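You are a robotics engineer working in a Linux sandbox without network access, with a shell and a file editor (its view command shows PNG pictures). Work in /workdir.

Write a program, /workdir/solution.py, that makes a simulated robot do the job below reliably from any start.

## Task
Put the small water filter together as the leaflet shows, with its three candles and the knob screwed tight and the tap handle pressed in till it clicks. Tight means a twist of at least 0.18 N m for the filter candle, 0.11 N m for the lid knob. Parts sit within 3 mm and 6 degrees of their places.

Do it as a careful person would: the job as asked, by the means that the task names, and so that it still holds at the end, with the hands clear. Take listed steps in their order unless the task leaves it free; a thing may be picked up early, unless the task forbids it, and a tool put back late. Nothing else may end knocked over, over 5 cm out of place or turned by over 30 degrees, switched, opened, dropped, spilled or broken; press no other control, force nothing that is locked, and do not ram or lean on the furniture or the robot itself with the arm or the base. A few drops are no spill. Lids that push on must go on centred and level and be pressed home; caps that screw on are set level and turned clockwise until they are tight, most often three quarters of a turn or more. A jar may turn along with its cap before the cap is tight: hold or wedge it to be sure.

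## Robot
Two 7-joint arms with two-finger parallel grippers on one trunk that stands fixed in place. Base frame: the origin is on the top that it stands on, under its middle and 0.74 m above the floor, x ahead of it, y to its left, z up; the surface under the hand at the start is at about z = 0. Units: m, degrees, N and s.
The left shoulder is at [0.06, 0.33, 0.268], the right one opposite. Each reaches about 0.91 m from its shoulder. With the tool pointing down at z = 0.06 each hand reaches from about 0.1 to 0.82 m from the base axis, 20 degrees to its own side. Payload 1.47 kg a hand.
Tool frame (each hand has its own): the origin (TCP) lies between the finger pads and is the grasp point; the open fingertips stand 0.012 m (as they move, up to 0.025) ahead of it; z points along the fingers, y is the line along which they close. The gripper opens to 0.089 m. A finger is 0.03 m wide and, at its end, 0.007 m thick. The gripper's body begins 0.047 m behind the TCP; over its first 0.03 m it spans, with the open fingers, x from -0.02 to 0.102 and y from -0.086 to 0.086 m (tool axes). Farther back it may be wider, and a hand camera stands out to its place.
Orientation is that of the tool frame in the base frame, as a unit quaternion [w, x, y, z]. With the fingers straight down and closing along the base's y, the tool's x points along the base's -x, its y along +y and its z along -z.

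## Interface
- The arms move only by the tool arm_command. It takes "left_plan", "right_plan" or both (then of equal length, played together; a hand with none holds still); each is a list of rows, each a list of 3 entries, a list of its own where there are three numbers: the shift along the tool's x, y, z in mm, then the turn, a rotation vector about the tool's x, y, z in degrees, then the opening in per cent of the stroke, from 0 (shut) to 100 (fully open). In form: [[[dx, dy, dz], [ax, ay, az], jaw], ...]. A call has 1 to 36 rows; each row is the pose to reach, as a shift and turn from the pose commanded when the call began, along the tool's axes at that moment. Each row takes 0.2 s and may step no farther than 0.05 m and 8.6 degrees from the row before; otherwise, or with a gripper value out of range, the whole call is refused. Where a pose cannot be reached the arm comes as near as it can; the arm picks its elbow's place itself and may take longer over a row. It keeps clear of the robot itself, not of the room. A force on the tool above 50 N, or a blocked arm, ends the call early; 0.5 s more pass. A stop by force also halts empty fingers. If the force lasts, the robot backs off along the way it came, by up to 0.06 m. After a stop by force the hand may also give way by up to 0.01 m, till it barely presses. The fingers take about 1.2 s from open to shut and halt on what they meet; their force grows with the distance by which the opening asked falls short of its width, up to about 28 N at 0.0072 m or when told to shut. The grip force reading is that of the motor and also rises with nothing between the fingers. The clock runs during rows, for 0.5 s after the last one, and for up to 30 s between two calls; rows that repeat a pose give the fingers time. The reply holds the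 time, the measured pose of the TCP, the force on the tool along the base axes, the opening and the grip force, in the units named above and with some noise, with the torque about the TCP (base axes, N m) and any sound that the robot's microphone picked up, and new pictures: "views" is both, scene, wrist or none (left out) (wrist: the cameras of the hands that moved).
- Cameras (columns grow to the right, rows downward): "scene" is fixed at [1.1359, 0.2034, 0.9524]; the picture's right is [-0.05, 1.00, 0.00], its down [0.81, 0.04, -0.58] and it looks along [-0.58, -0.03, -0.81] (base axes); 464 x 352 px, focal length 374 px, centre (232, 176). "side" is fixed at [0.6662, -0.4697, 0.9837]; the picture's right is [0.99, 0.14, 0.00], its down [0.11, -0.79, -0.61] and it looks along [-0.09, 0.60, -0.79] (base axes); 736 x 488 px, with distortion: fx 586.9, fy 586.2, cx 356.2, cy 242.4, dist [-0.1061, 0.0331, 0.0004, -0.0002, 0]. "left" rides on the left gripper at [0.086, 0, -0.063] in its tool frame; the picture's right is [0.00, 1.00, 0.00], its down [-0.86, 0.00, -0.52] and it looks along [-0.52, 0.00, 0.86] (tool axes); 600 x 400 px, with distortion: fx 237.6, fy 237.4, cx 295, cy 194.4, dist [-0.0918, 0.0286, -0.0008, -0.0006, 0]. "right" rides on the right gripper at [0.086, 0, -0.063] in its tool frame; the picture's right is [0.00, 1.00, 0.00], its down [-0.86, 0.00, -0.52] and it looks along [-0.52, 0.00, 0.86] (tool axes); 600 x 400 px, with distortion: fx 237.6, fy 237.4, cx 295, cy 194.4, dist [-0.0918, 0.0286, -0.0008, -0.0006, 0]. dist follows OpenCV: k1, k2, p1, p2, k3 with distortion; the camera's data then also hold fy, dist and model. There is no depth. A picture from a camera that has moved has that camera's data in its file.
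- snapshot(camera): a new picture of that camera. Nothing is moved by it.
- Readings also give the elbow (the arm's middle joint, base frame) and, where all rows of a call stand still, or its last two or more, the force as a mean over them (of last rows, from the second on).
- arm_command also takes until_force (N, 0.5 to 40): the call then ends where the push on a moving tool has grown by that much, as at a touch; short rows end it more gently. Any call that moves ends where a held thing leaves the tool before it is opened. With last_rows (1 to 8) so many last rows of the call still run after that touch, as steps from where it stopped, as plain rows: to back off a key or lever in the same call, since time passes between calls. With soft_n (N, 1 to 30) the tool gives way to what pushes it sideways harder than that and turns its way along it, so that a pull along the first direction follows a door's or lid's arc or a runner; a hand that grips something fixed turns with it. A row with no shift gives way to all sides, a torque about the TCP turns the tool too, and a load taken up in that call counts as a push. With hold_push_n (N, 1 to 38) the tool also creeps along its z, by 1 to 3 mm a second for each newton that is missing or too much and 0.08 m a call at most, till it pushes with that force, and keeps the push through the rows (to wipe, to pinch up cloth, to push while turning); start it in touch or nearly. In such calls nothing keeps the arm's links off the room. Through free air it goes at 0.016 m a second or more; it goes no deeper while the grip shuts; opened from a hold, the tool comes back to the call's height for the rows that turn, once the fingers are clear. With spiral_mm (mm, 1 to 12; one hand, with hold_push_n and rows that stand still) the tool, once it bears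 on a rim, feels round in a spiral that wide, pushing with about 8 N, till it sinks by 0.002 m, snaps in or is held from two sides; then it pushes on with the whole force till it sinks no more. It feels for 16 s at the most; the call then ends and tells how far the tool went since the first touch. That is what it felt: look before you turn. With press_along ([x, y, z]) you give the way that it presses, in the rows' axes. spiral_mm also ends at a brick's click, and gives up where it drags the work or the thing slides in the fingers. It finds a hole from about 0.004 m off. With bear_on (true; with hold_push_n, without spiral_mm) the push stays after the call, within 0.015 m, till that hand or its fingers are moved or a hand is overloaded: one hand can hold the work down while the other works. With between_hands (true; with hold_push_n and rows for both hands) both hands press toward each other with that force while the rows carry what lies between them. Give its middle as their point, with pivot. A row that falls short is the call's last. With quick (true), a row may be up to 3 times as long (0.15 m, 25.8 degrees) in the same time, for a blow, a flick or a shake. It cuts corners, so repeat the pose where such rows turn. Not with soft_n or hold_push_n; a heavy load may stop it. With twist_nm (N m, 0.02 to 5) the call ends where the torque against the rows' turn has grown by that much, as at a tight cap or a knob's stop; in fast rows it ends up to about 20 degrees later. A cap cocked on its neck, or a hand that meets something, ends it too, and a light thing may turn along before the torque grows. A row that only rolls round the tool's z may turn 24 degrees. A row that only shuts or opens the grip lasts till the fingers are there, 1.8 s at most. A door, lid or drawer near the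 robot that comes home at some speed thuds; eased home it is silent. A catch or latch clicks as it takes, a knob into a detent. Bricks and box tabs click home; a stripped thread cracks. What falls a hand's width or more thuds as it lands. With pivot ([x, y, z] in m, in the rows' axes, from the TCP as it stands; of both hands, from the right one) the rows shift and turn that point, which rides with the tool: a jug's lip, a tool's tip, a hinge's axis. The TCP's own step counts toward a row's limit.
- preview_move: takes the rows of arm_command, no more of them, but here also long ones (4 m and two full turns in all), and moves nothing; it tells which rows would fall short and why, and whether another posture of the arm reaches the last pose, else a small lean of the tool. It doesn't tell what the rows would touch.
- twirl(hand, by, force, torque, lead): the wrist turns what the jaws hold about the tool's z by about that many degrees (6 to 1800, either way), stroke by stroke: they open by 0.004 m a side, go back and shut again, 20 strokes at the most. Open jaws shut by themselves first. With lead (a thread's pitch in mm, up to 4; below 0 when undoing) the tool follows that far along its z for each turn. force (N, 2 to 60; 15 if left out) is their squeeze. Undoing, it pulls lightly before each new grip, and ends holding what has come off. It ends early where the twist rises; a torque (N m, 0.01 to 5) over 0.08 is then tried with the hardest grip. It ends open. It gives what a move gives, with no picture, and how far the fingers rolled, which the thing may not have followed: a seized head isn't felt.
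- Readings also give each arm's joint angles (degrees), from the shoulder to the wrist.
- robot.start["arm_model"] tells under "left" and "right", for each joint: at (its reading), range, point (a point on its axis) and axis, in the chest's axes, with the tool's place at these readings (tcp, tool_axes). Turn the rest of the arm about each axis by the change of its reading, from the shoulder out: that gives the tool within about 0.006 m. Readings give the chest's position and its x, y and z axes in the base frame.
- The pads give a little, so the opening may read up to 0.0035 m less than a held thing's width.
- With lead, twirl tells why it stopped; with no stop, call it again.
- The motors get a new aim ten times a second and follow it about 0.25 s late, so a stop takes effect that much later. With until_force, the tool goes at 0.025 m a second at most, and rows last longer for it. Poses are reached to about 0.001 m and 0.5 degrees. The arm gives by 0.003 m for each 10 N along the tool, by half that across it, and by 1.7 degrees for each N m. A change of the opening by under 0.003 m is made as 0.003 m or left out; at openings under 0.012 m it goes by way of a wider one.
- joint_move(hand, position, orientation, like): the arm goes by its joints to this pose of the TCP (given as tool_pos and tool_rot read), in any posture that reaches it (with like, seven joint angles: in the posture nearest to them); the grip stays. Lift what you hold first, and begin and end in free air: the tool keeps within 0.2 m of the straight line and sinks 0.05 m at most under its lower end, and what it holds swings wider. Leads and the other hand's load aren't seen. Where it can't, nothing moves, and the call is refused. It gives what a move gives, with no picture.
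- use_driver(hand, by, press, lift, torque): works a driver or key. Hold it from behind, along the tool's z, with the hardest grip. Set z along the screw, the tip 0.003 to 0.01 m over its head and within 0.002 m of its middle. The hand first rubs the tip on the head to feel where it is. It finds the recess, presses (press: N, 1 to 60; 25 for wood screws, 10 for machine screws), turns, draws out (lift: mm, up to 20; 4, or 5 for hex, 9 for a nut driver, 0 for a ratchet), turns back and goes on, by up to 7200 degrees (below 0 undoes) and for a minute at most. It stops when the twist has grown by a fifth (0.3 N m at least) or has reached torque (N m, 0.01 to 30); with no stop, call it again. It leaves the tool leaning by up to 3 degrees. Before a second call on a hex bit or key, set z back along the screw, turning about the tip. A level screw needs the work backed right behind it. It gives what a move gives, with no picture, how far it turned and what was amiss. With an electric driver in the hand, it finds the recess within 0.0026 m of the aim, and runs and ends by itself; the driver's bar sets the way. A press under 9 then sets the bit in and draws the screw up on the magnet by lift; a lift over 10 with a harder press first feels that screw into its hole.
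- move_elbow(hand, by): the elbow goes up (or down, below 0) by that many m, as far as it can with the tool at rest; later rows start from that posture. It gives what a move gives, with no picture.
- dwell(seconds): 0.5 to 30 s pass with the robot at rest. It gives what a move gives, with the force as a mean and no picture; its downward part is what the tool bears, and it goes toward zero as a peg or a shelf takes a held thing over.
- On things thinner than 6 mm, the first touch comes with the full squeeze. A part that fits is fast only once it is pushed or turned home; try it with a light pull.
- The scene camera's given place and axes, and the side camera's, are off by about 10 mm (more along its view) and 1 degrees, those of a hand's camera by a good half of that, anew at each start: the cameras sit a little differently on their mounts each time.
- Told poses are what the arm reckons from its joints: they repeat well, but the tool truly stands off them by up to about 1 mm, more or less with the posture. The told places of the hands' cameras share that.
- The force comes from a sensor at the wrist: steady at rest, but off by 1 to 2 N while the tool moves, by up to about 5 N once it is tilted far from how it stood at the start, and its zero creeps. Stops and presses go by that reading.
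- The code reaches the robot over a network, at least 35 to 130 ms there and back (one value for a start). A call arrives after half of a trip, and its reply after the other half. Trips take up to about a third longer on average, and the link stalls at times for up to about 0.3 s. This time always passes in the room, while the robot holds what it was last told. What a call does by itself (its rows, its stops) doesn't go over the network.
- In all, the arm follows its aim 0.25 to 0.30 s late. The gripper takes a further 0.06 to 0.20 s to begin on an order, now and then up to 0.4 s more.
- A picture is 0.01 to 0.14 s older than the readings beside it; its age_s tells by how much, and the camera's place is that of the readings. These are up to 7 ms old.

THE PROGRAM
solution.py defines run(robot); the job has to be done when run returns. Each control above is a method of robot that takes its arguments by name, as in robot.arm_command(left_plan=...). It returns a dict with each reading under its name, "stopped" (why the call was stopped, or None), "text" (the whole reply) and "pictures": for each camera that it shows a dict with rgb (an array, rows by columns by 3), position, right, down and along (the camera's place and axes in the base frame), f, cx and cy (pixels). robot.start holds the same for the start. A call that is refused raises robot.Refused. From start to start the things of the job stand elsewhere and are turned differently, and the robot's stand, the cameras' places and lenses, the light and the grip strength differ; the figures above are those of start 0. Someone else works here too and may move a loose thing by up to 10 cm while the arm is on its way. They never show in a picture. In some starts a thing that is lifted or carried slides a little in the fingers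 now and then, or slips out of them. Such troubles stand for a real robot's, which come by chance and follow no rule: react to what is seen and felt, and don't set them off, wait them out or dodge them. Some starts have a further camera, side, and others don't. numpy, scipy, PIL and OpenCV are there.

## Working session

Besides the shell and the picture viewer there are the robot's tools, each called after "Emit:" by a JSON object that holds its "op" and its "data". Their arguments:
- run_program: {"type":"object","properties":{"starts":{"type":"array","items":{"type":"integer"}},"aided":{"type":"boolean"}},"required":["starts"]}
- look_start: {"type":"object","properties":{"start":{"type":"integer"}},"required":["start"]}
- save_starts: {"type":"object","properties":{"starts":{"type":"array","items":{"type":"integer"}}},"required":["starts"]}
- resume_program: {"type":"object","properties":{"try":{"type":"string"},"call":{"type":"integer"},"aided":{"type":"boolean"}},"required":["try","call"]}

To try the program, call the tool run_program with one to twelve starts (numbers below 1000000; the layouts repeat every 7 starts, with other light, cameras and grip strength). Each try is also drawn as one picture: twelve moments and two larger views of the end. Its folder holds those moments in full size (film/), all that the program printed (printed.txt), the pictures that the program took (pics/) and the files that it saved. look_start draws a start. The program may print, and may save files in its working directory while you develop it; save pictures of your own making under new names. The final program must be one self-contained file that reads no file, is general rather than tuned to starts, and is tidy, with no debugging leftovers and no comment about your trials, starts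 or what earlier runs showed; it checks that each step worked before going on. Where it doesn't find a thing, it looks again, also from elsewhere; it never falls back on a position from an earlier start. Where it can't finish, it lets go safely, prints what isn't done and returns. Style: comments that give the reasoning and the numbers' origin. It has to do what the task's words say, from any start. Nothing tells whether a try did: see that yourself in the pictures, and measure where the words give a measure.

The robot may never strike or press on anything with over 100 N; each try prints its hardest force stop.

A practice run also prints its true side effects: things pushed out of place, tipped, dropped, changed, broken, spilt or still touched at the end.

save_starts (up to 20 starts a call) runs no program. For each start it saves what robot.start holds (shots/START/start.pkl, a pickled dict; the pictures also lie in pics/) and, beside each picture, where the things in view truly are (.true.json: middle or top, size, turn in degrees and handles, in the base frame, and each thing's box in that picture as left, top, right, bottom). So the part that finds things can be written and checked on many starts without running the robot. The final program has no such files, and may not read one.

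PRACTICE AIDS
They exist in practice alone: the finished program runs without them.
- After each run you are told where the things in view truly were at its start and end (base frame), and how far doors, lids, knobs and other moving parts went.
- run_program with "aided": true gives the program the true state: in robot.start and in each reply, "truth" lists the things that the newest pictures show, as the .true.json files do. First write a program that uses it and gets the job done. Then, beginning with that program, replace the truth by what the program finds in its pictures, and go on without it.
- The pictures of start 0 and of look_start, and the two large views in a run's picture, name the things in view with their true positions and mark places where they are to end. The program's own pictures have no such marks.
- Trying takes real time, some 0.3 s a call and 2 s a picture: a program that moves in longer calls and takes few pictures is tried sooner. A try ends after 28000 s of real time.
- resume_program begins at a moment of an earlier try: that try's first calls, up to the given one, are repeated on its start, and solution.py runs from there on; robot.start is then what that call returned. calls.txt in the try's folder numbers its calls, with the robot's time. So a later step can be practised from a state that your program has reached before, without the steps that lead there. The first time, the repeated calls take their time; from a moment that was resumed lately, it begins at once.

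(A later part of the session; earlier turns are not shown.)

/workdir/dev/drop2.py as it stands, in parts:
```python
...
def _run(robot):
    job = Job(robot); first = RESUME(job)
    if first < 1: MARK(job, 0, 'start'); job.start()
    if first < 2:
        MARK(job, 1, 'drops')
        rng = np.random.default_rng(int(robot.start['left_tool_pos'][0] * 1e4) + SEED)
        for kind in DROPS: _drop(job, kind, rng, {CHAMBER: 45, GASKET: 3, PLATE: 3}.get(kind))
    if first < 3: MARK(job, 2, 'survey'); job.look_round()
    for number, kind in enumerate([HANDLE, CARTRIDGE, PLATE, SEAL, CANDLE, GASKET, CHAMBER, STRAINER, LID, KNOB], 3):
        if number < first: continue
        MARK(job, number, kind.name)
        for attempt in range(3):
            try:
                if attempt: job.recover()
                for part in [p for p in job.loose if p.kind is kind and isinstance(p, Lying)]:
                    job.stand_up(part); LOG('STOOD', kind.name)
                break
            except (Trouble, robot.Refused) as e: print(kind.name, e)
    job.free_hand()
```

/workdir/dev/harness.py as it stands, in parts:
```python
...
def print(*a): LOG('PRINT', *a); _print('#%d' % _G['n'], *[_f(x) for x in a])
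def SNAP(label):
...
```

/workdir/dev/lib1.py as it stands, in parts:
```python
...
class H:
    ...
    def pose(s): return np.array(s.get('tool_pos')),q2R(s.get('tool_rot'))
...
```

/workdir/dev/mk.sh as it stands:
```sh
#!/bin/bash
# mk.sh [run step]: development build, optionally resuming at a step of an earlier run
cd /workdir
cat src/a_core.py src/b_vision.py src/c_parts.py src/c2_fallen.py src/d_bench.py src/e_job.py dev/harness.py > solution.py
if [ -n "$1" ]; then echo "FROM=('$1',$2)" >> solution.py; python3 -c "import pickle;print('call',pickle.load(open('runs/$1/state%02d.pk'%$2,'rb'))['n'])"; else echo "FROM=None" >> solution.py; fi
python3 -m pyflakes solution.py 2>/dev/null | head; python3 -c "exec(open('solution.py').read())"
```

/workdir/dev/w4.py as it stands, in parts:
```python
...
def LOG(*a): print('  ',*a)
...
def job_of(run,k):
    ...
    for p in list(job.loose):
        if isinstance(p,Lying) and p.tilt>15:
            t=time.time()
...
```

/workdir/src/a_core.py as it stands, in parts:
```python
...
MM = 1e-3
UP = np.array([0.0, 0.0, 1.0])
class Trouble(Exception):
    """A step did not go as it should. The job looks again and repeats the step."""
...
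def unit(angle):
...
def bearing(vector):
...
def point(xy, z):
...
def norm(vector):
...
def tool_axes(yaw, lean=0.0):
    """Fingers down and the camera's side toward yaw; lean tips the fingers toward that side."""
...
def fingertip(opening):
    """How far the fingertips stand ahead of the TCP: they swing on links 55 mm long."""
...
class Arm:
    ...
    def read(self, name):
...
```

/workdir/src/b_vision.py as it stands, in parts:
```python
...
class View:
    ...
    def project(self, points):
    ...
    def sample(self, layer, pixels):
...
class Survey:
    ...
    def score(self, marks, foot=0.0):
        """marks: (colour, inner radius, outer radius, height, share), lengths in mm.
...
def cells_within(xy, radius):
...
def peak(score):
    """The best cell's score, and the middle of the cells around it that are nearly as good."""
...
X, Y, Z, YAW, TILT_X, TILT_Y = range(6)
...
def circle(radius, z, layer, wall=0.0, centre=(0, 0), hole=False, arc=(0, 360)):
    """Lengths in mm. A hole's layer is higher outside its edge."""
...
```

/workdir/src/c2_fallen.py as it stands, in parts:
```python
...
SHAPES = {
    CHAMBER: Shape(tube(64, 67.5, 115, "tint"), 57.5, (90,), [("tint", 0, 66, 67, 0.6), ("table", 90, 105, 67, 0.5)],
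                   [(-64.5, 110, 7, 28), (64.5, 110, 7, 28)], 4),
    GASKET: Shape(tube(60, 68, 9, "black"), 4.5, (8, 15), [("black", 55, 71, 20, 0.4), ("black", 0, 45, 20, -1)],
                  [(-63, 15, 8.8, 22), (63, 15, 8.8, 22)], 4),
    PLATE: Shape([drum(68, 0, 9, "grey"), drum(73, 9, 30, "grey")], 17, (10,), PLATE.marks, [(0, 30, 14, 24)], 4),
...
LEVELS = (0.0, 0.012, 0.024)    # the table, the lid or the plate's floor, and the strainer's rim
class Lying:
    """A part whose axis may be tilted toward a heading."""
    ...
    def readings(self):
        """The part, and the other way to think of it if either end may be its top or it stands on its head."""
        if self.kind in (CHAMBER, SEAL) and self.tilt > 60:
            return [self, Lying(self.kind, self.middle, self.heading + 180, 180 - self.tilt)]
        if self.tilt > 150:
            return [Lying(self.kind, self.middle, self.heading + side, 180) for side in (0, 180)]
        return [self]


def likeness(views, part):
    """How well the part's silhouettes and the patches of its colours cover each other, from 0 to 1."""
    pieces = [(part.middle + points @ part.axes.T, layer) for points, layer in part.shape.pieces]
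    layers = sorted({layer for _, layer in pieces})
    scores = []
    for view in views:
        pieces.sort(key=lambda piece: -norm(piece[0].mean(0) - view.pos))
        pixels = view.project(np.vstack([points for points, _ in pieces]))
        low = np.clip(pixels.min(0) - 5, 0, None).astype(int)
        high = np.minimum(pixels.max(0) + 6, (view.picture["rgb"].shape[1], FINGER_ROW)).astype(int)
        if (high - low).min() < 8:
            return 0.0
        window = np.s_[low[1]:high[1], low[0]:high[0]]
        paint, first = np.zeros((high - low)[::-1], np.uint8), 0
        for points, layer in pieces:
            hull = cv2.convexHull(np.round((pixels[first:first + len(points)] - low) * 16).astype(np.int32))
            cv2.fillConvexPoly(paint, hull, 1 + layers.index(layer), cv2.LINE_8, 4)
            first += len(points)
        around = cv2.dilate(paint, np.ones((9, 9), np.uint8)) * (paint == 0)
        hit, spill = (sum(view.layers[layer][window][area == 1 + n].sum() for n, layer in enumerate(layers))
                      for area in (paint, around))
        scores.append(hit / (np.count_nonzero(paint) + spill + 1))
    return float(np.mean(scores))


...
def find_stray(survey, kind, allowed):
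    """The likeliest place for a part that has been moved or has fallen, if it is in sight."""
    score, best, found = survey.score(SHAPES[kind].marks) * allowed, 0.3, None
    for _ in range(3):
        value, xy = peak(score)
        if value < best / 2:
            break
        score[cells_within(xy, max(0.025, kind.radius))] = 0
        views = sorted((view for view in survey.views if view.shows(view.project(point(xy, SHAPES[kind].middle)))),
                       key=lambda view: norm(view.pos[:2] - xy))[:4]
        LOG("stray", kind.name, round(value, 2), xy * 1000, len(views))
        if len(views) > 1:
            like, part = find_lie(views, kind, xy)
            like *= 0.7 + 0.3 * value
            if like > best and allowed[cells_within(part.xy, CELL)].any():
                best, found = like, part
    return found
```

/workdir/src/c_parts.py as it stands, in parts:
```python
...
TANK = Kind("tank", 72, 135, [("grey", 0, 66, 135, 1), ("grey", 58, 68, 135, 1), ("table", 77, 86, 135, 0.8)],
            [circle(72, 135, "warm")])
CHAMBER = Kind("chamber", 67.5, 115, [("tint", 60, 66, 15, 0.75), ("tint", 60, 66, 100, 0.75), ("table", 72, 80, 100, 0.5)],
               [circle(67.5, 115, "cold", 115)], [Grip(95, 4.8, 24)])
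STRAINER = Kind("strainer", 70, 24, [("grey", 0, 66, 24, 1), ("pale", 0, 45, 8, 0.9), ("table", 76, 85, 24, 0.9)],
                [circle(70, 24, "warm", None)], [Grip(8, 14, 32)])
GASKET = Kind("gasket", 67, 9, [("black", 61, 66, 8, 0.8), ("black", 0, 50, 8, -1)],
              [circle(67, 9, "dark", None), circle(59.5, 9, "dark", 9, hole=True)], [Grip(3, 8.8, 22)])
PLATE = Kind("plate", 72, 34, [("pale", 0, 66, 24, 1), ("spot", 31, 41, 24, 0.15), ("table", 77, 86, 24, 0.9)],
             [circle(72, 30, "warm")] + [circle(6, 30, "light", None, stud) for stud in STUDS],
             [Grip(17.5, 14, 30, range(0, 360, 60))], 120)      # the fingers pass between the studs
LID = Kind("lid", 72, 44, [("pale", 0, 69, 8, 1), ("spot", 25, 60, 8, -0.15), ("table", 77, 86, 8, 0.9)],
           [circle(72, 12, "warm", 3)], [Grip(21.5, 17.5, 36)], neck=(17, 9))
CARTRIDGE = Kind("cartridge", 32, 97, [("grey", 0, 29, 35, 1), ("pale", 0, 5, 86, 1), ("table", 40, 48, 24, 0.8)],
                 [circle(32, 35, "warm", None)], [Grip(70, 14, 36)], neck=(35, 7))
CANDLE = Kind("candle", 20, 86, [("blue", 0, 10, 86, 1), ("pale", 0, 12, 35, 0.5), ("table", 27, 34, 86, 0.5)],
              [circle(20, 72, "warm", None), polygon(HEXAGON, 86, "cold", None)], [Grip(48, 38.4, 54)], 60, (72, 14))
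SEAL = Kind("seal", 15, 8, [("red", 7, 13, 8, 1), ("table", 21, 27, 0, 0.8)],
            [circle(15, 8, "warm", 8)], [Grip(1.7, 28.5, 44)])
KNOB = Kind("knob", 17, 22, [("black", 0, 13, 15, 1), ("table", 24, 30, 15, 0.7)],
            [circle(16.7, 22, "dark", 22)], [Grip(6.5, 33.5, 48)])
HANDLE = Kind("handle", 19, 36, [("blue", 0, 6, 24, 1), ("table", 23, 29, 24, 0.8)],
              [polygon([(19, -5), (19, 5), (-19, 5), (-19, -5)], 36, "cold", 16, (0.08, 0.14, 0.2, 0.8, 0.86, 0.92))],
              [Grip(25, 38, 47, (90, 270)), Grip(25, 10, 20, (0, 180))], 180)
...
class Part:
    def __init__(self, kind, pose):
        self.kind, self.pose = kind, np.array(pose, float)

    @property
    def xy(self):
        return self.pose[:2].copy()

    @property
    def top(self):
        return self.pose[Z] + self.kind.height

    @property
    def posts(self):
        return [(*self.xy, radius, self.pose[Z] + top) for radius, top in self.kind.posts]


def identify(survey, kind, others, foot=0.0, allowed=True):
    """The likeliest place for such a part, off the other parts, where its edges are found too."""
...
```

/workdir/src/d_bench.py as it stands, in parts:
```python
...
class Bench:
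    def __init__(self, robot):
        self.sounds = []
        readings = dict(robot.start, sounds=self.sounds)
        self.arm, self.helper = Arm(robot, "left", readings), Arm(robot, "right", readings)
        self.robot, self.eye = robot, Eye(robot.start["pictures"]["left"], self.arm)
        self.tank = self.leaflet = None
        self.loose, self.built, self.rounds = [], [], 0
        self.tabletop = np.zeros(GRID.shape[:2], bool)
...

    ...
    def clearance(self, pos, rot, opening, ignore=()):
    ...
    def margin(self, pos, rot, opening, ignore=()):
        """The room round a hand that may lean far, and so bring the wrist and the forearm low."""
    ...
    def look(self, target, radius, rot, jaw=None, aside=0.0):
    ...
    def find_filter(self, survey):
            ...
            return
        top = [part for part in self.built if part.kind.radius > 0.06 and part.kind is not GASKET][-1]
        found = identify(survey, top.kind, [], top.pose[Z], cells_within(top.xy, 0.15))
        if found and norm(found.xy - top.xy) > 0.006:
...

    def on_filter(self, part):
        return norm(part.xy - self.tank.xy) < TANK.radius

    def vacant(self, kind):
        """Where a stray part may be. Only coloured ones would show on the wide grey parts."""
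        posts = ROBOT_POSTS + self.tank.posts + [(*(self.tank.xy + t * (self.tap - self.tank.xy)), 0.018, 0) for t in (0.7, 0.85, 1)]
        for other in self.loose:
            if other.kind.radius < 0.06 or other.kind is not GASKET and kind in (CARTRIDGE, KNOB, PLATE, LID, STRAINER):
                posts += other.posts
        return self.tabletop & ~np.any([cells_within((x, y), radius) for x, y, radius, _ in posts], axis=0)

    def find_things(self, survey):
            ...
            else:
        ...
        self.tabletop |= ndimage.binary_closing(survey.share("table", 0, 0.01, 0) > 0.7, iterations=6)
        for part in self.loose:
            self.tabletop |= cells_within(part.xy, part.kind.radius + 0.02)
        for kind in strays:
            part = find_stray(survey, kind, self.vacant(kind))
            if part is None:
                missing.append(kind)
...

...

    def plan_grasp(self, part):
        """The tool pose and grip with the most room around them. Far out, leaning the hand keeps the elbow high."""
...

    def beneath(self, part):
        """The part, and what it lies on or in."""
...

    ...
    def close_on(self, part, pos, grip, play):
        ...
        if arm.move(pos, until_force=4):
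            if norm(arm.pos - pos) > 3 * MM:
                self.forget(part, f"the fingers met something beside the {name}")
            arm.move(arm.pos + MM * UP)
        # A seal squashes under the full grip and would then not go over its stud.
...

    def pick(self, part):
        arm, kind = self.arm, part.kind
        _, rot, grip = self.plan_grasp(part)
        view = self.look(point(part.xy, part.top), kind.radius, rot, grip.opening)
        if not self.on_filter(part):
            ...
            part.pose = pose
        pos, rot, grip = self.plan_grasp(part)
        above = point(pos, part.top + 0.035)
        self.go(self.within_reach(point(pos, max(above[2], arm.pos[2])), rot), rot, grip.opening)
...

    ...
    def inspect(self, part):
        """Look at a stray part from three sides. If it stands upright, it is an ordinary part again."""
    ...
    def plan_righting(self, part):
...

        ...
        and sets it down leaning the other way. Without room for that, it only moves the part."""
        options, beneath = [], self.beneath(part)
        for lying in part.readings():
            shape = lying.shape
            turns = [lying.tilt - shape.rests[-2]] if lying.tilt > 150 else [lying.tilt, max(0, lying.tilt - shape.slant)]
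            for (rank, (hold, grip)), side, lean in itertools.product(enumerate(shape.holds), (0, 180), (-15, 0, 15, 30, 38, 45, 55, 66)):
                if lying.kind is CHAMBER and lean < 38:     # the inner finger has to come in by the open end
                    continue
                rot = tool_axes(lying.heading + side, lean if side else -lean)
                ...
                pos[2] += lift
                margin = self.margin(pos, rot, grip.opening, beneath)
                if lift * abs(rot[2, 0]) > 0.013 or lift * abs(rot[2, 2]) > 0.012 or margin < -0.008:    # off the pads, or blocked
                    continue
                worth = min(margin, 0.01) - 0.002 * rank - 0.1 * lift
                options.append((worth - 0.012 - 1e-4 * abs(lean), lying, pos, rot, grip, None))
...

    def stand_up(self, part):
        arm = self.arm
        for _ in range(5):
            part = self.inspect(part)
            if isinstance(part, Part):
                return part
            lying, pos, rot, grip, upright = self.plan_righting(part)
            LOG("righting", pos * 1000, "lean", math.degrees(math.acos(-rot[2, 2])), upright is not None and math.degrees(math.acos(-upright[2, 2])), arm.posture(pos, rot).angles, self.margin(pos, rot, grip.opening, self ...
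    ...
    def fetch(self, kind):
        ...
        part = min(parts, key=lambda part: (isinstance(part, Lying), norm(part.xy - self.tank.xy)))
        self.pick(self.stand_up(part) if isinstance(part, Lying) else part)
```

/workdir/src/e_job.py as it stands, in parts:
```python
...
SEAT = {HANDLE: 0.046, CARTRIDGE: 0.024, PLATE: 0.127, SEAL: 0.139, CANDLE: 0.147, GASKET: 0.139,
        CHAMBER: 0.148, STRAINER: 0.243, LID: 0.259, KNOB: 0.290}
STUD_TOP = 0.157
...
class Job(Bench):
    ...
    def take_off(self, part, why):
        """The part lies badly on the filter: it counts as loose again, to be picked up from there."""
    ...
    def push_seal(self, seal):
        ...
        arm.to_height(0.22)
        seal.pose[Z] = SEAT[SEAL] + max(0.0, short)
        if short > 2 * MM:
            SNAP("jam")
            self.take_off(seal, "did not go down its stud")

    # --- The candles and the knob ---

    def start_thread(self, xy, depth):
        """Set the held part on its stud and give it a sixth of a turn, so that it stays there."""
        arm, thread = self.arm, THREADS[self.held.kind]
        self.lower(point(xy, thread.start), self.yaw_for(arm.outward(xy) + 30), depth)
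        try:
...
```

View /workdir/tmp/a.png

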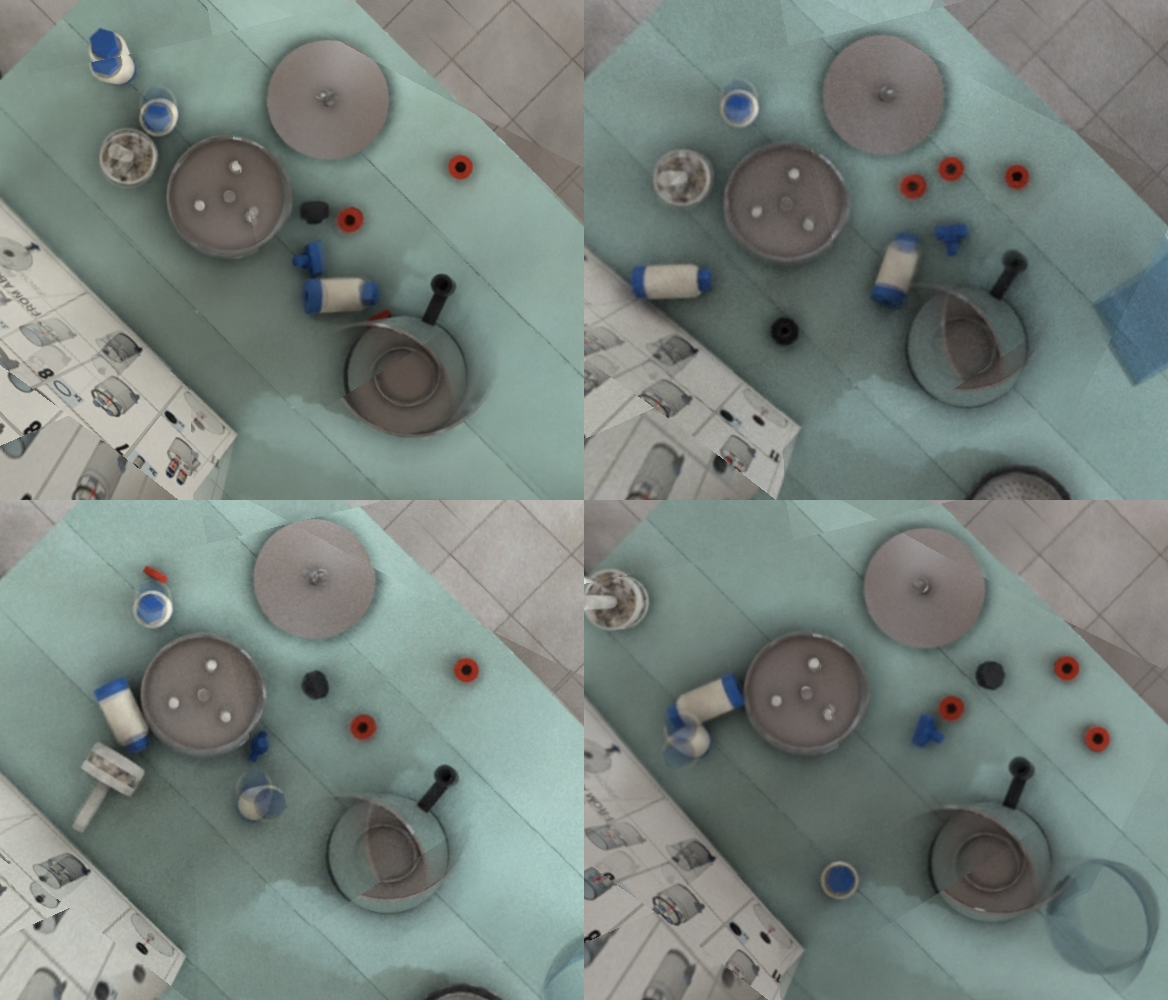

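```bash
cd /workdir; cp -r src dev/src_031; python3 - <<'E'
def sub(f,old,new):
    s=open(f).read(); assert s.count(old)==1,(f,old,s.count(old)); open(f,'w').write(s.replace(old,new))
F='src/c2_fallen.py'; D='src/d_bench.py'; J='src/e_job.py'; C='src/c_parts.py'
sub(F,'''        hit, spill = (sum(view.layers[layer][window][area == 1 + n].sum() for n, layer in enumerate(layers))
                      for area in (paint, around))
        scores.append(hit / (np.count_nonzero(paint) + spill + 1))
''','''        hit, spill = (np.array([view.layers[layer][window][area == 1 + n].sum() for n, layer in enumerate(layers)])
                      for area in (paint, around))
        size = np.bincount(paint.ravel(), minlength=1 + len(layers))[1:]
        scores.append(np.sqrt(hit / (size + spill + 1)).mean() ** 2)       # each of its colours has to be there
''')
sub(F,'''    score, best, found = survey.score(SHAPES[kind].marks) * allowed, 0.3, None
    for _ in range(3):
        value, xy = peak(score)
        if value < best / 2:
            break
        score[cells_within(xy, max(0.025, kind.radius))] = 0
''','''    score, best, found = np.maximum(survey.score(SHAPES[kind].marks), survey.score(kind.marks)) * allowed, 0.35, None
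    for _ in range(5):
        value, xy = peak(score)
        if value < 0.8 * best:
            break
        score[cells_within(xy, max(0.025, kind.radius))] = 0
''')
sub(F,'''        if self.tilt > 150:
            return [Lying(self.kind, self.middle, self.heading + side, 180) for side in (0, 180)]
        return [self]
''','''        if not 15 < self.tilt < 165 and self.kind.radius < 0.06 or self.tilt == 0:
            step = {HANDLE: 180, PLATE: 60}.get(self.kind, 20)
            return [Lying(self.kind, self.middle, self.heading + side, 180 * (self.tilt > 90)) for side in range(0, 360, step)]
        return [self]
''')
sub(F,'''"""The part, and the other way to think of it if either end may be its top or it stands on its head."""''',
 '''"""The ways to think of it: either end may be its top, and on its foot or its head it has no heading."""''')
sub(D,'''        for other in self.loose:
            if other.kind.radius < 0.06 or other.kind is not GASKET and kind in (CARTRIDGE, KNOB, PLATE, LID, STRAINER):
                posts += other.posts
''','''        for other in self.loose:
            if other.kind.radius < 0.06 or other.kind is not GASKET and kind not in (SEAL, HANDLE, GASKET, CHAMBER):
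                posts += other.posts
''')
sub(D,'''        for part in self.loose:
            self.tabletop |= cells_within(part.xy, part.kind.radius + 0.02)
        for kind in strays:
            part = find_stray(survey, kind, self.vacant(kind))
''','''        self.tabletop |= cells_within(self.tank.xy, 0.13)
        for part in self.loose:
            self.tabletop |= cells_within(part.xy, part.kind.radius + 0.02)
        for kind in strays:
            part = find_stray(survey, kind, self.vacant(kind))
            if part is None and (self.top.kind, kind) in ((PLATE, SEAL), (LID, KNOB)):      # it may lie beside its stud
                part = identify(survey, kind, [other for other in self.built if other.kind is kind],
                                self.top.pose[Z] + LEVELS[1], cells_within(self.top.xy, TANK.radius))
''')
sub(D,'''        top = [part for part in self.built if part.kind.radius > 0.06 and part.kind is not GASKET][-1]
''','''        top = self.top
''')
sub(D,'''    def on_filter(self, part):''','''    @property
    def top(self):
        """The uppermost wide part of the filter."""
        return [part for part in self.built if part.kind.radius > 0.06 and part.kind is not GASKET][-1]

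    def on_filter(self, part):''')
s=open(D).read()
old=s[s.index("    def plan_grasp(self, part):"):s.index("    def beneath(self, part):")]
new='''    def tried(self, pos, rot):
        """How often a grasp like this one has been blocked."""
        return sum(norm(pos - other) < 0.02 and (rot * axes).sum() > 2.9 for other, axes in self.blocked)

    def plan_grasp(self, part):
        """The room round the best grasp, its tool pose and its grip.

        Leaning the hand keeps the elbow high far out, and keeps the gripper's body off a tall neighbour."""
        kind, options = part.kind, [(-1.0, -1.0, None, None, None)]
        walled = kind in (GASKET, CHAMBER)
        for rank, grip in enumerate(kind.grips):
            for yaw, lean, side in itertools.product(part.pose[YAW] + np.array(grip.yaws), (0, 12, -12), (-90, 90) if walled else (0,)):
                rot = tool_axes(yaw, lean)
                xy = part.xy + walled * (kind.radius - grip.width / 2) * unit(yaw + side)
                tip = max(part.pose[Z] + grip.tip, 1.2 * MM + 0.015 * math.sin(math.radians(abs(lean))))
                pos = point(xy, tip) - fingertip(grip.width) * rot[:, 2]
                posture = self.arm.posture(pos, rot)
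                if posture.possible and abs(posture.roll) < 150:
                    room = self.clearance(pos, rot, grip.opening, self.beneath(part)) - 0.008 * self.tried(pos, rot)
                    lookout = self.lookout(point(part.xy, part.top), kind.radius, rot, grip.opening)
                    options.append((min(room, 0.015) + 3 * min(room - 0.003, 0) + 0.2 * min(posture.spare, 0.06) - 0.011 * rank
                                    - 0.006 * (lean != 0) - 0.02 * lookout[2] - 1e-5 * abs(posture.roll), room, pos, rot, grip))
        return max(options, key=lambda option: option[0])[1:]

'''
sub(D,old,new)
sub(D,'''            if norm(arm.pos - pos) > 3 * MM:
                self.forget''','''            if norm(arm.pos - pos) > 3 * MM:
                self.blocked.append((pos, arm.rot))
                self.forget''')
sub(D,"self.loose, self.built, self.rounds = [], [], 0","self.loose, self.built, self.blocked, self.rounds = [], [], [], 0")
sub(D,"        _, rot, grip = self.plan_grasp(part)\n","        _, _, rot, grip = self.plan_grasp(part)\n")
sub(D,"        pos, rot, grip = self.plan_grasp(part)\n        above","""        _, pos, rot, grip = self.plan_grasp(part)
        if pos is None:
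            raise Trouble(f"the {kind.name} is out of reach")
        above""")
sub(D,'''        options, beneath = [], self.beneath(part)
        for lying in part.readings():
''','''        options, beneath = [], self.beneath(part)
        if isinstance(part, Part):
            readings = Lying(part.kind, part.pose[:3] + SHAPES[part.kind].middle * UP, part.pose[YAW] - 90, 0).readings()
        else:
            readings = part.readings()
        for lying in readings:
''')
sub(D,"                if lying.kind is CHAMBER and lean < 38:     # the inner","                if lying.kind is CHAMBER and lying.tilt - lean > 55:     # the inner")
sub(D,"margin = self.margin(pos, rot, grip.opening, beneath)\n","margin = self.margin(pos, rot, grip.opening, beneath) - 0.008 * self.tried(pos, rot)\n")
sub(D,"or margin < -0.008:    # off the pads, or blocked","or margin < -0.03:    # off the pads, or blocked")
sub(D,"worth = min(margin, 0.01) - 0.002 * rank - 0.1 * lift","worth = min(margin, 0.008) + 2 * min(margin, 0) - 0.002 * rank - 0.1 * lift")
sub(D,'''    def stand_up(self, part):
        arm = self.arm
        for _ in range(5):
            part = self.inspect(part)
            if isinstance(part, Part):
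                return part
''','''    def make_ready(self, part):
        """Stand a part up if it has fallen, and move it into the open if it is hemmed in or far out."""
        arm = self.arm
        for _ in range(6):
            if isinstance(part, Lying):
                part = self.inspect(part)
            if isinstance(part, Part) and (self.on_filter(part) or self.plan_grasp(part)[0] > 0):
                return part
''')
sub(D,"self.pick(self.stand_up(part) if isinstance(part, Lying) else part)","self.pick(self.make_ready(part))")
sub('dev/drop2.py','job.stand_up(part)','job.make_ready(part)')
sub(J,'''        seal.pose[Z] = SEAT[SEAL] + max(0.0, short)
        if short > 2 * MM:
            SNAP("jam")
            self.take_off(seal, "did not go down its stud")
''','''        seal.pose[Z] = SEAT[SEAL] + max(0.0, short)
        view = self.look(point(seal.xy, STUD_TOP), 0.035, tool_axes(arm.yaw))
        red = view.sample("red", view.project(point(seal.xy, seal.top) + circle(11, 0, None).points)).mean()
        LOG("seal seen", float(red), short * 1000)
        if red < 0.6:
            self.built.remove(seal)
            self.placed = None
            raise Trouble("the seal is not on its stud")
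        if short > 2 * MM:
            self.take_off(seal, "did not go down its stud")
''')
E
cat > tmp/g1.py <<'E'
exec(open('/workdir/dev/w4.py').read().split("if __name__")[0])
for run in sorted(glob.glob('/workdir/runs/0[23]*_start*/state01.pk')):
    run=run.split('/')[-2]
    if run<'028': continue
    try: job=job_of(run,1)
    except Exception as e: print(run,e); continue
    out=[]
    for k in [HANDLE,CARTRIDGE,PLATE,SEAL,SEAL,SEAL,CANDLE,CANDLE,CANDLE,GASKET,CHAMBER,STRAINER,LID,KNOB]:
        p=min([p for p in job.loose if p.kind is k],key=lambda p:norm(p.xy-job.tank.xy))
        room,pos,rot,g=job.plan_grasp(p); job.loose.remove(p)
        lean=round(math.degrees(math.asin(rot[:,2]@point(unit(bearing(rot[:,1])+90),0))))
        out.append(f"{k.name[:4]}{round(room*1000)}"+(f"/L{lean}" if lean else '')+('/faces' if g is not k.grips[0] else ''))
    print(run,' '.join(out))
E
python3 tmp/g1.py
```

```text
028_start1 hand14 cart59 plat46 seal19 seal38 seal52 cand31 cand17 cand107/L12 gask49 cham122 stra26 lid104 knob85
028_start6 hand10 cart47 plat38 seal19 seal18 seal17 cand51 cand30 cand153 gask25 cham54 stra49 lid104 knob77
028_start7 hand10 cart32 plat53 seal39 seal28 seal59 cand28 cand18 cand87 gask19 cham78 stra57 lid103/L12 knob39
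028_start9 hand4/L-12 cart51 plat53 seal36 seal41 seal27 cand16 cand46 cand100/L12 gask26 cham32 stra63 lid97/L12 knob91
030_start1 hand14 cart59 plat46 seal19 seal39 seal52 cand30 cand17 cand108/L12 gask50 cham120 stra27 lid104 knob83
030_start3 hand14 cart49 plat41 seal17 seal30 seal17 cand36 cand65 cand58 gask43 cham151 stra84 lid161 knob30
030_start4 hand10/L-12 cart31 plat35 seal16 seal36 seal20 cand25 cand50 cand121 gask20 cham32 stra77 lid101/L12 knob55
030_start5 hand16 cart56 plat53 seal36 seal24 seal16/L12 cand50 cand53 cand151 gask81 cham134 stra32 lid62/L12 knob69
031_start14 hand10 cart32 plat53 seal39 seal28 seal59 cand29 cand18 cand85 gask16 cham30 stra55 lid103/L12 knob42
031_start16 hand4/L-12 cart53 plat53 seal36 seal42 seal27 cand16 cand46 cand100/L12 gask26 cham102 stra64 lid98/L12 knob92
031_start17 hand15 cart52 plat41 seal16 seal29 seal16 cand34 cand66 cand58 gask44 cham74 stra84 lid162 knob30
031_start18 hand10/L-12 cart30 plat35 seal29 seal35 seal21 cand25 cand50 cand121 gask19 cham32 stra78 lid98/L12 knob49
```

```bash
cd /workdir; sed -i 's/if isinstance(p,Lying) and p.tilt>15:/if isinstance(p,Lying) and p.tilt>15:/' dev/w4.py; for r in 030_start1 030_start3 030_start4 030_start5; do python3 dev/w4.py $r | grep -v "^   lie\|stray\|^\[" | sed "s/found.*-1), (/found (/" | cut -c1-420; done
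```

```text
   found ('chamber', [184.0, -182.0], 0), ('plate', [615.0, 278.0], 1), ('cartridge', [661.0, 393.0], 0), ('candle', [495.0, 141.0], 90), ('candle', [768.0, 408.0], 0), ('knob', [595.0, 173.0], 84), ('handle', [539.0, 176.0], 118)] ['seal']
030_start1 time 22.240113496780396
candle 90 273 [495.  131.6  29.1] lean 15 camera up False [ 21.8  19.4   0.  131.   31.4  26.7 -92.9] 3.3 0.0
knob 84 4 [599.3 173.3  29.6] lean 15 camera down 59 [14.6 42.5  0.  87.7  5.8 64.1 14.7] -3.1 0.0
handle 118 282 [539.9 172.2  26.2] lean 0 camera down False [ 18.2  25.1   0.  120.5  -0.   34.4 120. ] -9.0 0.0
   found ('chamber', [471.0, -144.0], 90), ('cartridge', [637.0, 427.0], 0), ('candle', [511.0, 440.0], 94), ('candle', [526.0, 175.0], 90), ('seal', [625.0, 157.0], 2), ('knob', [452.0, 310.0], 180), ('handle', [565.0, 110.0], 113)] []
030_start3 time 27.053515672683716
chamber 90 33 [ 384.3 -123.    76.3] lean 45 camera down 45 [ 69.7  36.2   0.   98.8 -48.6  67.  -48.4] 43.9 0.0
candle 94 273 [511.6 419.8  29.7] lean 45 camera up 49 [  5.9  26.6   0.  123.7 -58.   55.8 144. ] 12.6 0.0
candle 90 341 [542.6 169.2  30.4] lean 30 camera down 60 [18.6 46.4  0.  81.7 -0.3 81.9 -0.6] 10.3 0.0
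knob 180 402 [442.8 306.   28.4] lean 55 camera up 39 [ 32.2  40.3   0.  161.2  45.6 -68.9  18.9] 26.0 0.2
handle 113 4 [569.1 110.1  26.2] lean 0 camera down False [ 23.4  32.3   0.  108.2   0.   39.4  27.4] 2.5 0.0
   found ('chamber', [264.0, -174.0], 1), ('cartridge', [524.0, 410.0], 90), ('candle', [485.0, 245.0], 0), ('candle', [589.0, 400.0], 90), ('seal', [759.0, 363.0], 93), ('knob', [626.0, 173.0], 86), ('handle', [553.0, 241.0], 176)] []
030_start4 time 27.983654022216797
cartridge 90 149 [471.7 442.3  44.5] lean 15 camera up 65 [-16.1   8.7   0.  144.5  34.7  19.7 -79.7] 33.0 0.0
candle 90 206 [534.7 373.7  25.8] lean 66 camera up 24 [ 12.7  51.7   0.  144.   35.1 -78.6  10.9] -12.1 0.0
seal 93 154 [759.3 363.1  26.8] lean 0 camera down 52 [ -2.7  62.1   0.   54.8  -0.   63.1 -28.8] 1.4 0.0
knob 86 149 [625.  173.4  29.3] lean 0 camera down False [ 15.5  37.    0.   99.5  -0.   43.5 -15.9] 24.4 0.0
handle 176 244 [556.6 247.7  30.3] lean 38 camera up False [  -3.6   37.2    0.   101.9   36.2   66.6 -142.8] 4.2 0.0
   found ('chamber', [349.0, -73.0], 0), ('cartridge', [727.0, 508.0], 0), ('candle', [390.0, 245.0], 0), ('candle', [606.0, 402.0], 88), ('seal', [564.0, -66.0], 0), ('knob', [640.0, 63.0], 86), ('handle', [570.0, 140.0], 110)] []
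030_start5 time 18.581942319869995
candle 88 113 [609.6 394.7  30.9] lean 0 camera down False [ -6.7  31.6   0.  108.5  -0.   39.9 -73.7] 5.2 0.0
knob 86 5 [644.6  63.7  29.6] lean 15 camera down 61 [21.9 61.3  0.  54.3  6.6 78.  26.1] 12.0 0.0
handle 110 73 [571.7 146.8  29.2] lean 15 camera down False [ 15.3  31.1   0.  110.1  22.8  41.6  70.7] 3.0 0.0
```

```bash
cd /workdir; dev/mk.sh; cat dev/drop2.py >> solution.py; echo "SEED=1; DROPS=(KNOB,HANDLE,CANDLE,CARTRIDGE,SEAL)" >> solution.py; python3 -c "exec(open('solution.py').read())"
```

```text
(no output)
```

Emit:
{"op": "run_program", "data": {"starts": [1,3,4,5], "aided": true}}

```text
start 1: the program ran to its end; ended at 1690 s after 976 calls; force stops 0; side effects: filter2 knob is still touched; picture: runs/032_start1/film.png
truly, at the start (base frame, m): small filter tank middle [0.424, 0.05, 0.068], turned 65.0 degrees; mineral cartridge middle [0.633, 0.467, 0.049], turned 148.0 degrees; candle plate middle [0.619, 0.286, 0.017], turned 135.0 degrees; candle seal middle [0.648, -0.002, 0.004], turned 18.0 degrees; candle seal middle [0.584, 0.133, 0.004], turned -44.0 degrees; candle seal middle [0.604, 0.065, 0.004], turned 164.0 degrees; large gasket middle [0.137, 0.055, 0.029], turned -43.0 degrees; upper chamber middle [0.296, -0.12, 0.058], turned -11.0 degrees; strainer middle [0.137, 0.055, 0.012], turned -43.0 degrees; small filter lid middle [0.729, 0.157, 0.022], turned -135.0 degrees; tap handle middle [0.508, 0.162, 0.018], turned -30.0 degrees; filter candle middle [0.759, 0.415, 0.043], turned 119.0 degrees; filter candle middle [0.712, 0.356, 0.043], turned 112.0 degrees; filter candle middle [0.455, 0.23, 0.043], turned -42.0 degrees; lid knob middle [0.562,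 0.202, 0.011], turned -45.0 degrees; water filter leaflet middle [0.405, 0.482, 0.133], turned 46.0 degrees
truly, at the end (base frame, m): small filter tank middle [0.424, 0.05, 0.068], turned 64.0 degrees; mineral cartridge middle [0.578, 0.449, 0.049], turned 143.0 degrees; candle plate middle [0.619, 0.286, 0.017], turned 135.0 degrees; candle seal middle [0.648, -0.002, 0.004], turned 18.0 degrees; candle seal middle [0.584, 0.132, 0.004], turned -43.0 degrees; candle seal middle [0.604, 0.065, 0.004], turned 164.0 degrees; large gasket middle [0.137, 0.055, 0.029], turned -43.0 degrees; upper chamber middle [0.296, -0.12, 0.058], turned -11.0 degrees; strainer middle [0.137, 0.055, 0.012], turned -43.0 degrees; small filter lid middle [0.729, 0.157, 0.022], turned -135.0 degrees; tap handle middle [0.688, 0.507, 0.011], turned -159.0 degrees; filter candle middle [0.759, 0.415, 0.043], turned 119.0 degrees; filter candle middle [0.712, 0.356, 0.043], turned 112.0 degrees; filter candle middle [0.465, 0.299, 0.043], turned 13.0 degrees; lid knob middle [0.472, -0.101, 0.395], turned -63.0 degrees
#240 handle the fingers did not close on the handle as they should
#293 handle stopped in row 10 (left hand): the arm was blocked; the commanded pose is now the measured one
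#345 handle stopped in row 10 (left hand): the arm was blocked; the commanded pose is now the measured one
#613 knob the knob does not stand up
#850 knob the knob does not stand up
#973 knob it found no way there; nothing moved
EXC ^^^^^^^^^^^^^^^^^^^^^^^^^^^^^^^^^^^^^^^^^^^^^^^^^^^^^^^
  File "solution.py", line 156, in call
    reply = getattr(self.robot, name)(**args)
  File "solution.py", line 1765, in call
    try: o = getattr(s._r, name)(**kw)
             ~~~~~~~~~~~~~~~~~~~^^^^^^
           ~~~~~~~~~~~~^^
Refused: it found no way there; nothing moved

end at 974 1689.9 real 1761

start 3: the program ran to its end; ended at 1853 s after 972 calls; force stops 0; side effects: none; picture: runs/032_start3/film.png
truly, at the start (base frame, m): small filter tank middle [0.457, 0.075, 0.068], turned 57.0 degrees; mineral cartridge middle [0.64, 0.508, 0.049], turned 141.0 degrees; candle plate middle [0.603, 0.306, 0.017], turned 134.0 degrees; candle seal middle [0.637, 0.03, 0.004], turned 25.0 degrees; candle seal middle [0.616, 0.149, 0.004], turned -45.0 degrees; candle seal middle [0.647, 0.111, 0.004], turned 134.0 degrees; large gasket middle [0.221, 0.029, 0.029], turned -25.0 degrees; upper chamber middle [0.386, -0.156, 0.058], turned -55.0 degrees; strainer middle [0.221, 0.029, 0.012], turned -25.0 degrees; small filter lid middle [0.736, 0.191, 0.022], turned -130.0 degrees; tap handle middle [0.561, 0.195, 0.018], turned -59.0 degrees; filter candle middle [0.57, 0.446, 0.043], turned 156.0 degrees; filter candle middle [0.721, 0.36, 0.043], turned 161.0 degrees; filter candle middle [0.431, 0.273, 0.043], turned -35.0 degrees; lid knob middle [0.508, 0.246, 0.011], turned -55.0 degrees; water filter leaflet middle [0.395, 0.513, 0.133], turned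 50.0 degrees
truly, at the end (base frame, m): small filter tank middle [0.457, 0.075, 0.068], turned 57.0 degrees; mineral cartridge middle [0.622, 0.449, 0.049], turned 147.0 degrees; candle plate middle [0.602, 0.307, 0.017], turned 134.0 degrees; candle seal middle [0.637, 0.03, 0.004], turned 25.0 degrees; candle seal middle [0.616, 0.149, 0.004], turned -45.0 degrees; candle seal middle [0.519, 0.072, 0.004], turned -48.0 degrees; large gasket middle [0.221, 0.029, 0.029], turned -25.0 degrees; upper chamber middle [0.386, -0.156, 0.058], turned -55.0 degrees; strainer middle [0.221, 0.029, 0.012], turned -25.0 degrees; small filter lid middle [0.736, 0.191, 0.022], turned -130.0 degrees; tap handle middle [0.676, 0.5, 0.011], turned -137.0 degrees; filter candle middle [0.564, 0.446, 0.043], turned 157.0 degrees; filter candle middle [0.435, 0.183, 0.02], turned 88.0 degrees; filter candle middle [0.386, 0.292, 0.02], turned -115.0 degrees; lid knob middle [0.628, 0.581, 0.011], turned -7.0 degrees; water filter leaflet middle [0.385, 0.522, 0.133], turned 52.0 degrees
#278 handle there is no room on the table
#432 handle stopped in row 8 (left hand): the arm was blocked; the commanded pose is now the measured one
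#488 handle the fingers did not close on the handle as they should
#518 seal the seal lies where it cannot be taken
#567 seal the seal lies where it cannot be taken
#615 seal the seal lies where it cannot be taken
#667 candle stopped in row 9 (left hand): the arm was blocked (forearm on something outside); the commanded pose is now the measured one
#718 candle stopped in row 9 (left hand): the arm was blocked (forearm on something outside); the commanded pose is now the measured one
#776 candle it found no way there; nothing moved
#798 knob the fingers did not close on the knob as they should
#916 knob stopped in row 9 (left hand): the arm was blocked (forearm on something outside); the commanded pose is now the measured one
#969 knob the fingers met something beside the knob
end at 971 1852.8 real 2015

start 4: the program ran to its end; ended at 1050 s after 590 calls; force stops 1, the hardest at 73 N; side effects: filter2 knob is still touched; picture: runs/032_start4/film.png
truly, at the start (base frame, m): small filter tank middle [0.446, 0.065, 0.068], turned 51.0 degrees; mineral cartridge middle [0.584, 0.518, 0.049], turned 130.0 degrees; candle plate middle [0.617, 0.307, 0.017], turned 135.0 degrees; candle seal middle [0.645, -0.01, 0.004], turned 67.0 degrees; candle seal middle [0.575, 0.116, 0.004], turned -38.0 degrees; candle seal middle [0.692, 0.061, 0.004], turned 134.0 degrees; large gasket middle [0.198, -0.004, 0.029], turned -25.0 degrees; upper chamber middle [0.371, -0.105, 0.058], turned -46.0 degrees; strainer middle [0.198, -0.004, 0.012], turned -25.0 degrees; small filter lid middle [0.755, 0.172, 0.022], turned -149.0 degrees; tap handle middle [0.524, 0.165, 0.018], turned -45.0 degrees; filter candle middle [0.719, 0.362, 0.043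], turned 139.0 degrees; filter candle middle [0.646, 0.461, 0.043], turned 153.0 degrees; filter candle middle [0.485, 0.245, 0.043], turned -74.0 degrees; lid knob middle [0.562, 0.202, 0.011], turned -45.0 degrees; water filter leaflet middle [0.379, 0.543, 0.133], turned 46.0 degrees
truly, at the end (base frame, m): 
#211 handle the fingers met something beside the handle
#262 handle stopped in row 8 (left hand): the force on the tool passed its limit at 73 N (the readings are from after the stop); the commanded pose is now the measured one
#317 handle the fingers met something beside the handle
#455 knob it found no way there; nothing moved
#521 knob it found no way there; nothing moved
#585 knob it found no way there; nothing moved
EXC ^^^^^^^^^^^^^^^^^^^^^^^^^^^^^^^^^^^^^^^^^^^^^^^^^^^^^^^
  File "solution.py", line 156, in call
    reply = getattr(self.robot, name)(**args)
  File "solution.py", line 1765, in call
    try: o = getattr(s._r, name)(**kw)
             ~~~~~~~~~~~~~~~~~~~^^^^^^
           ~~~~~~~~~~~~^^
Refused: it found no way there; nothing moved

end at 586 1049.3 real 1143

start 5: the program ran to its end; ended at 1820 s after 990 calls; force stops 0; side effects: none; picture: runs/032_start5/film.png
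truly, at the start (base frame, m): small filter tank middle [0.44, 0.051, 0.068], turned 68.0 degrees; mineral cartridge middle [0.644, 0.496, 0.049], turned 159.0 degrees; candle plate middle [0.619, 0.286, 0.017], turned 135.0 degrees; candle seal middle [0.614, 0.008, 0.004], turned 43.0 degrees; candle seal middle [0.598, 0.11, 0.004], turned -32.0 degrees; candle seal middle [0.647, -0.031, 0.004], turned 116.0 degrees; large gasket middle [0.137, 0.069, 0.029], turned -30.0 degrees; upper chamber middle [0.325, -0.125, 0.058], turned -49.0 degrees; strainer middle [0.137, 0.069, 0.012], turned -30.0 degrees; small filter lid middle [0.743, 0.141, 0.022], turned -135.0 degrees; tap handle middle [0.515, 0.169, 0.018], turned -58.0 degrees; filter candle middle [0.738, 0.442, 0.043], turned 130.0 degrees; filter candle middle [0.561, 0.418, 0.043], turned 160.0 degrees; filter candle middle [0.386, 0.255, 0.043], turned -78.0 degrees; lid knob middle [0.562, 0.202, 0.011], turned -45.0 degrees; water filter leaflet middle [0.402, 0.496, 0.133], turned 42.0 degrees
truly, at the end (base frame, m): 
#247 handle the fingers did not close on the handle as they should
#334 handle the fingers met something beside the handle
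#422 handle the fingers did not close on the handle as they should
#474 candle the fingers met something beside the candle
#531 candle it found no way there; nothing moved
#746 knob it found no way there; nothing moved
#813 knob it found no way there; nothing moved
#976 knob there is no room on the table
end at 987 1820.3 real 1928
```

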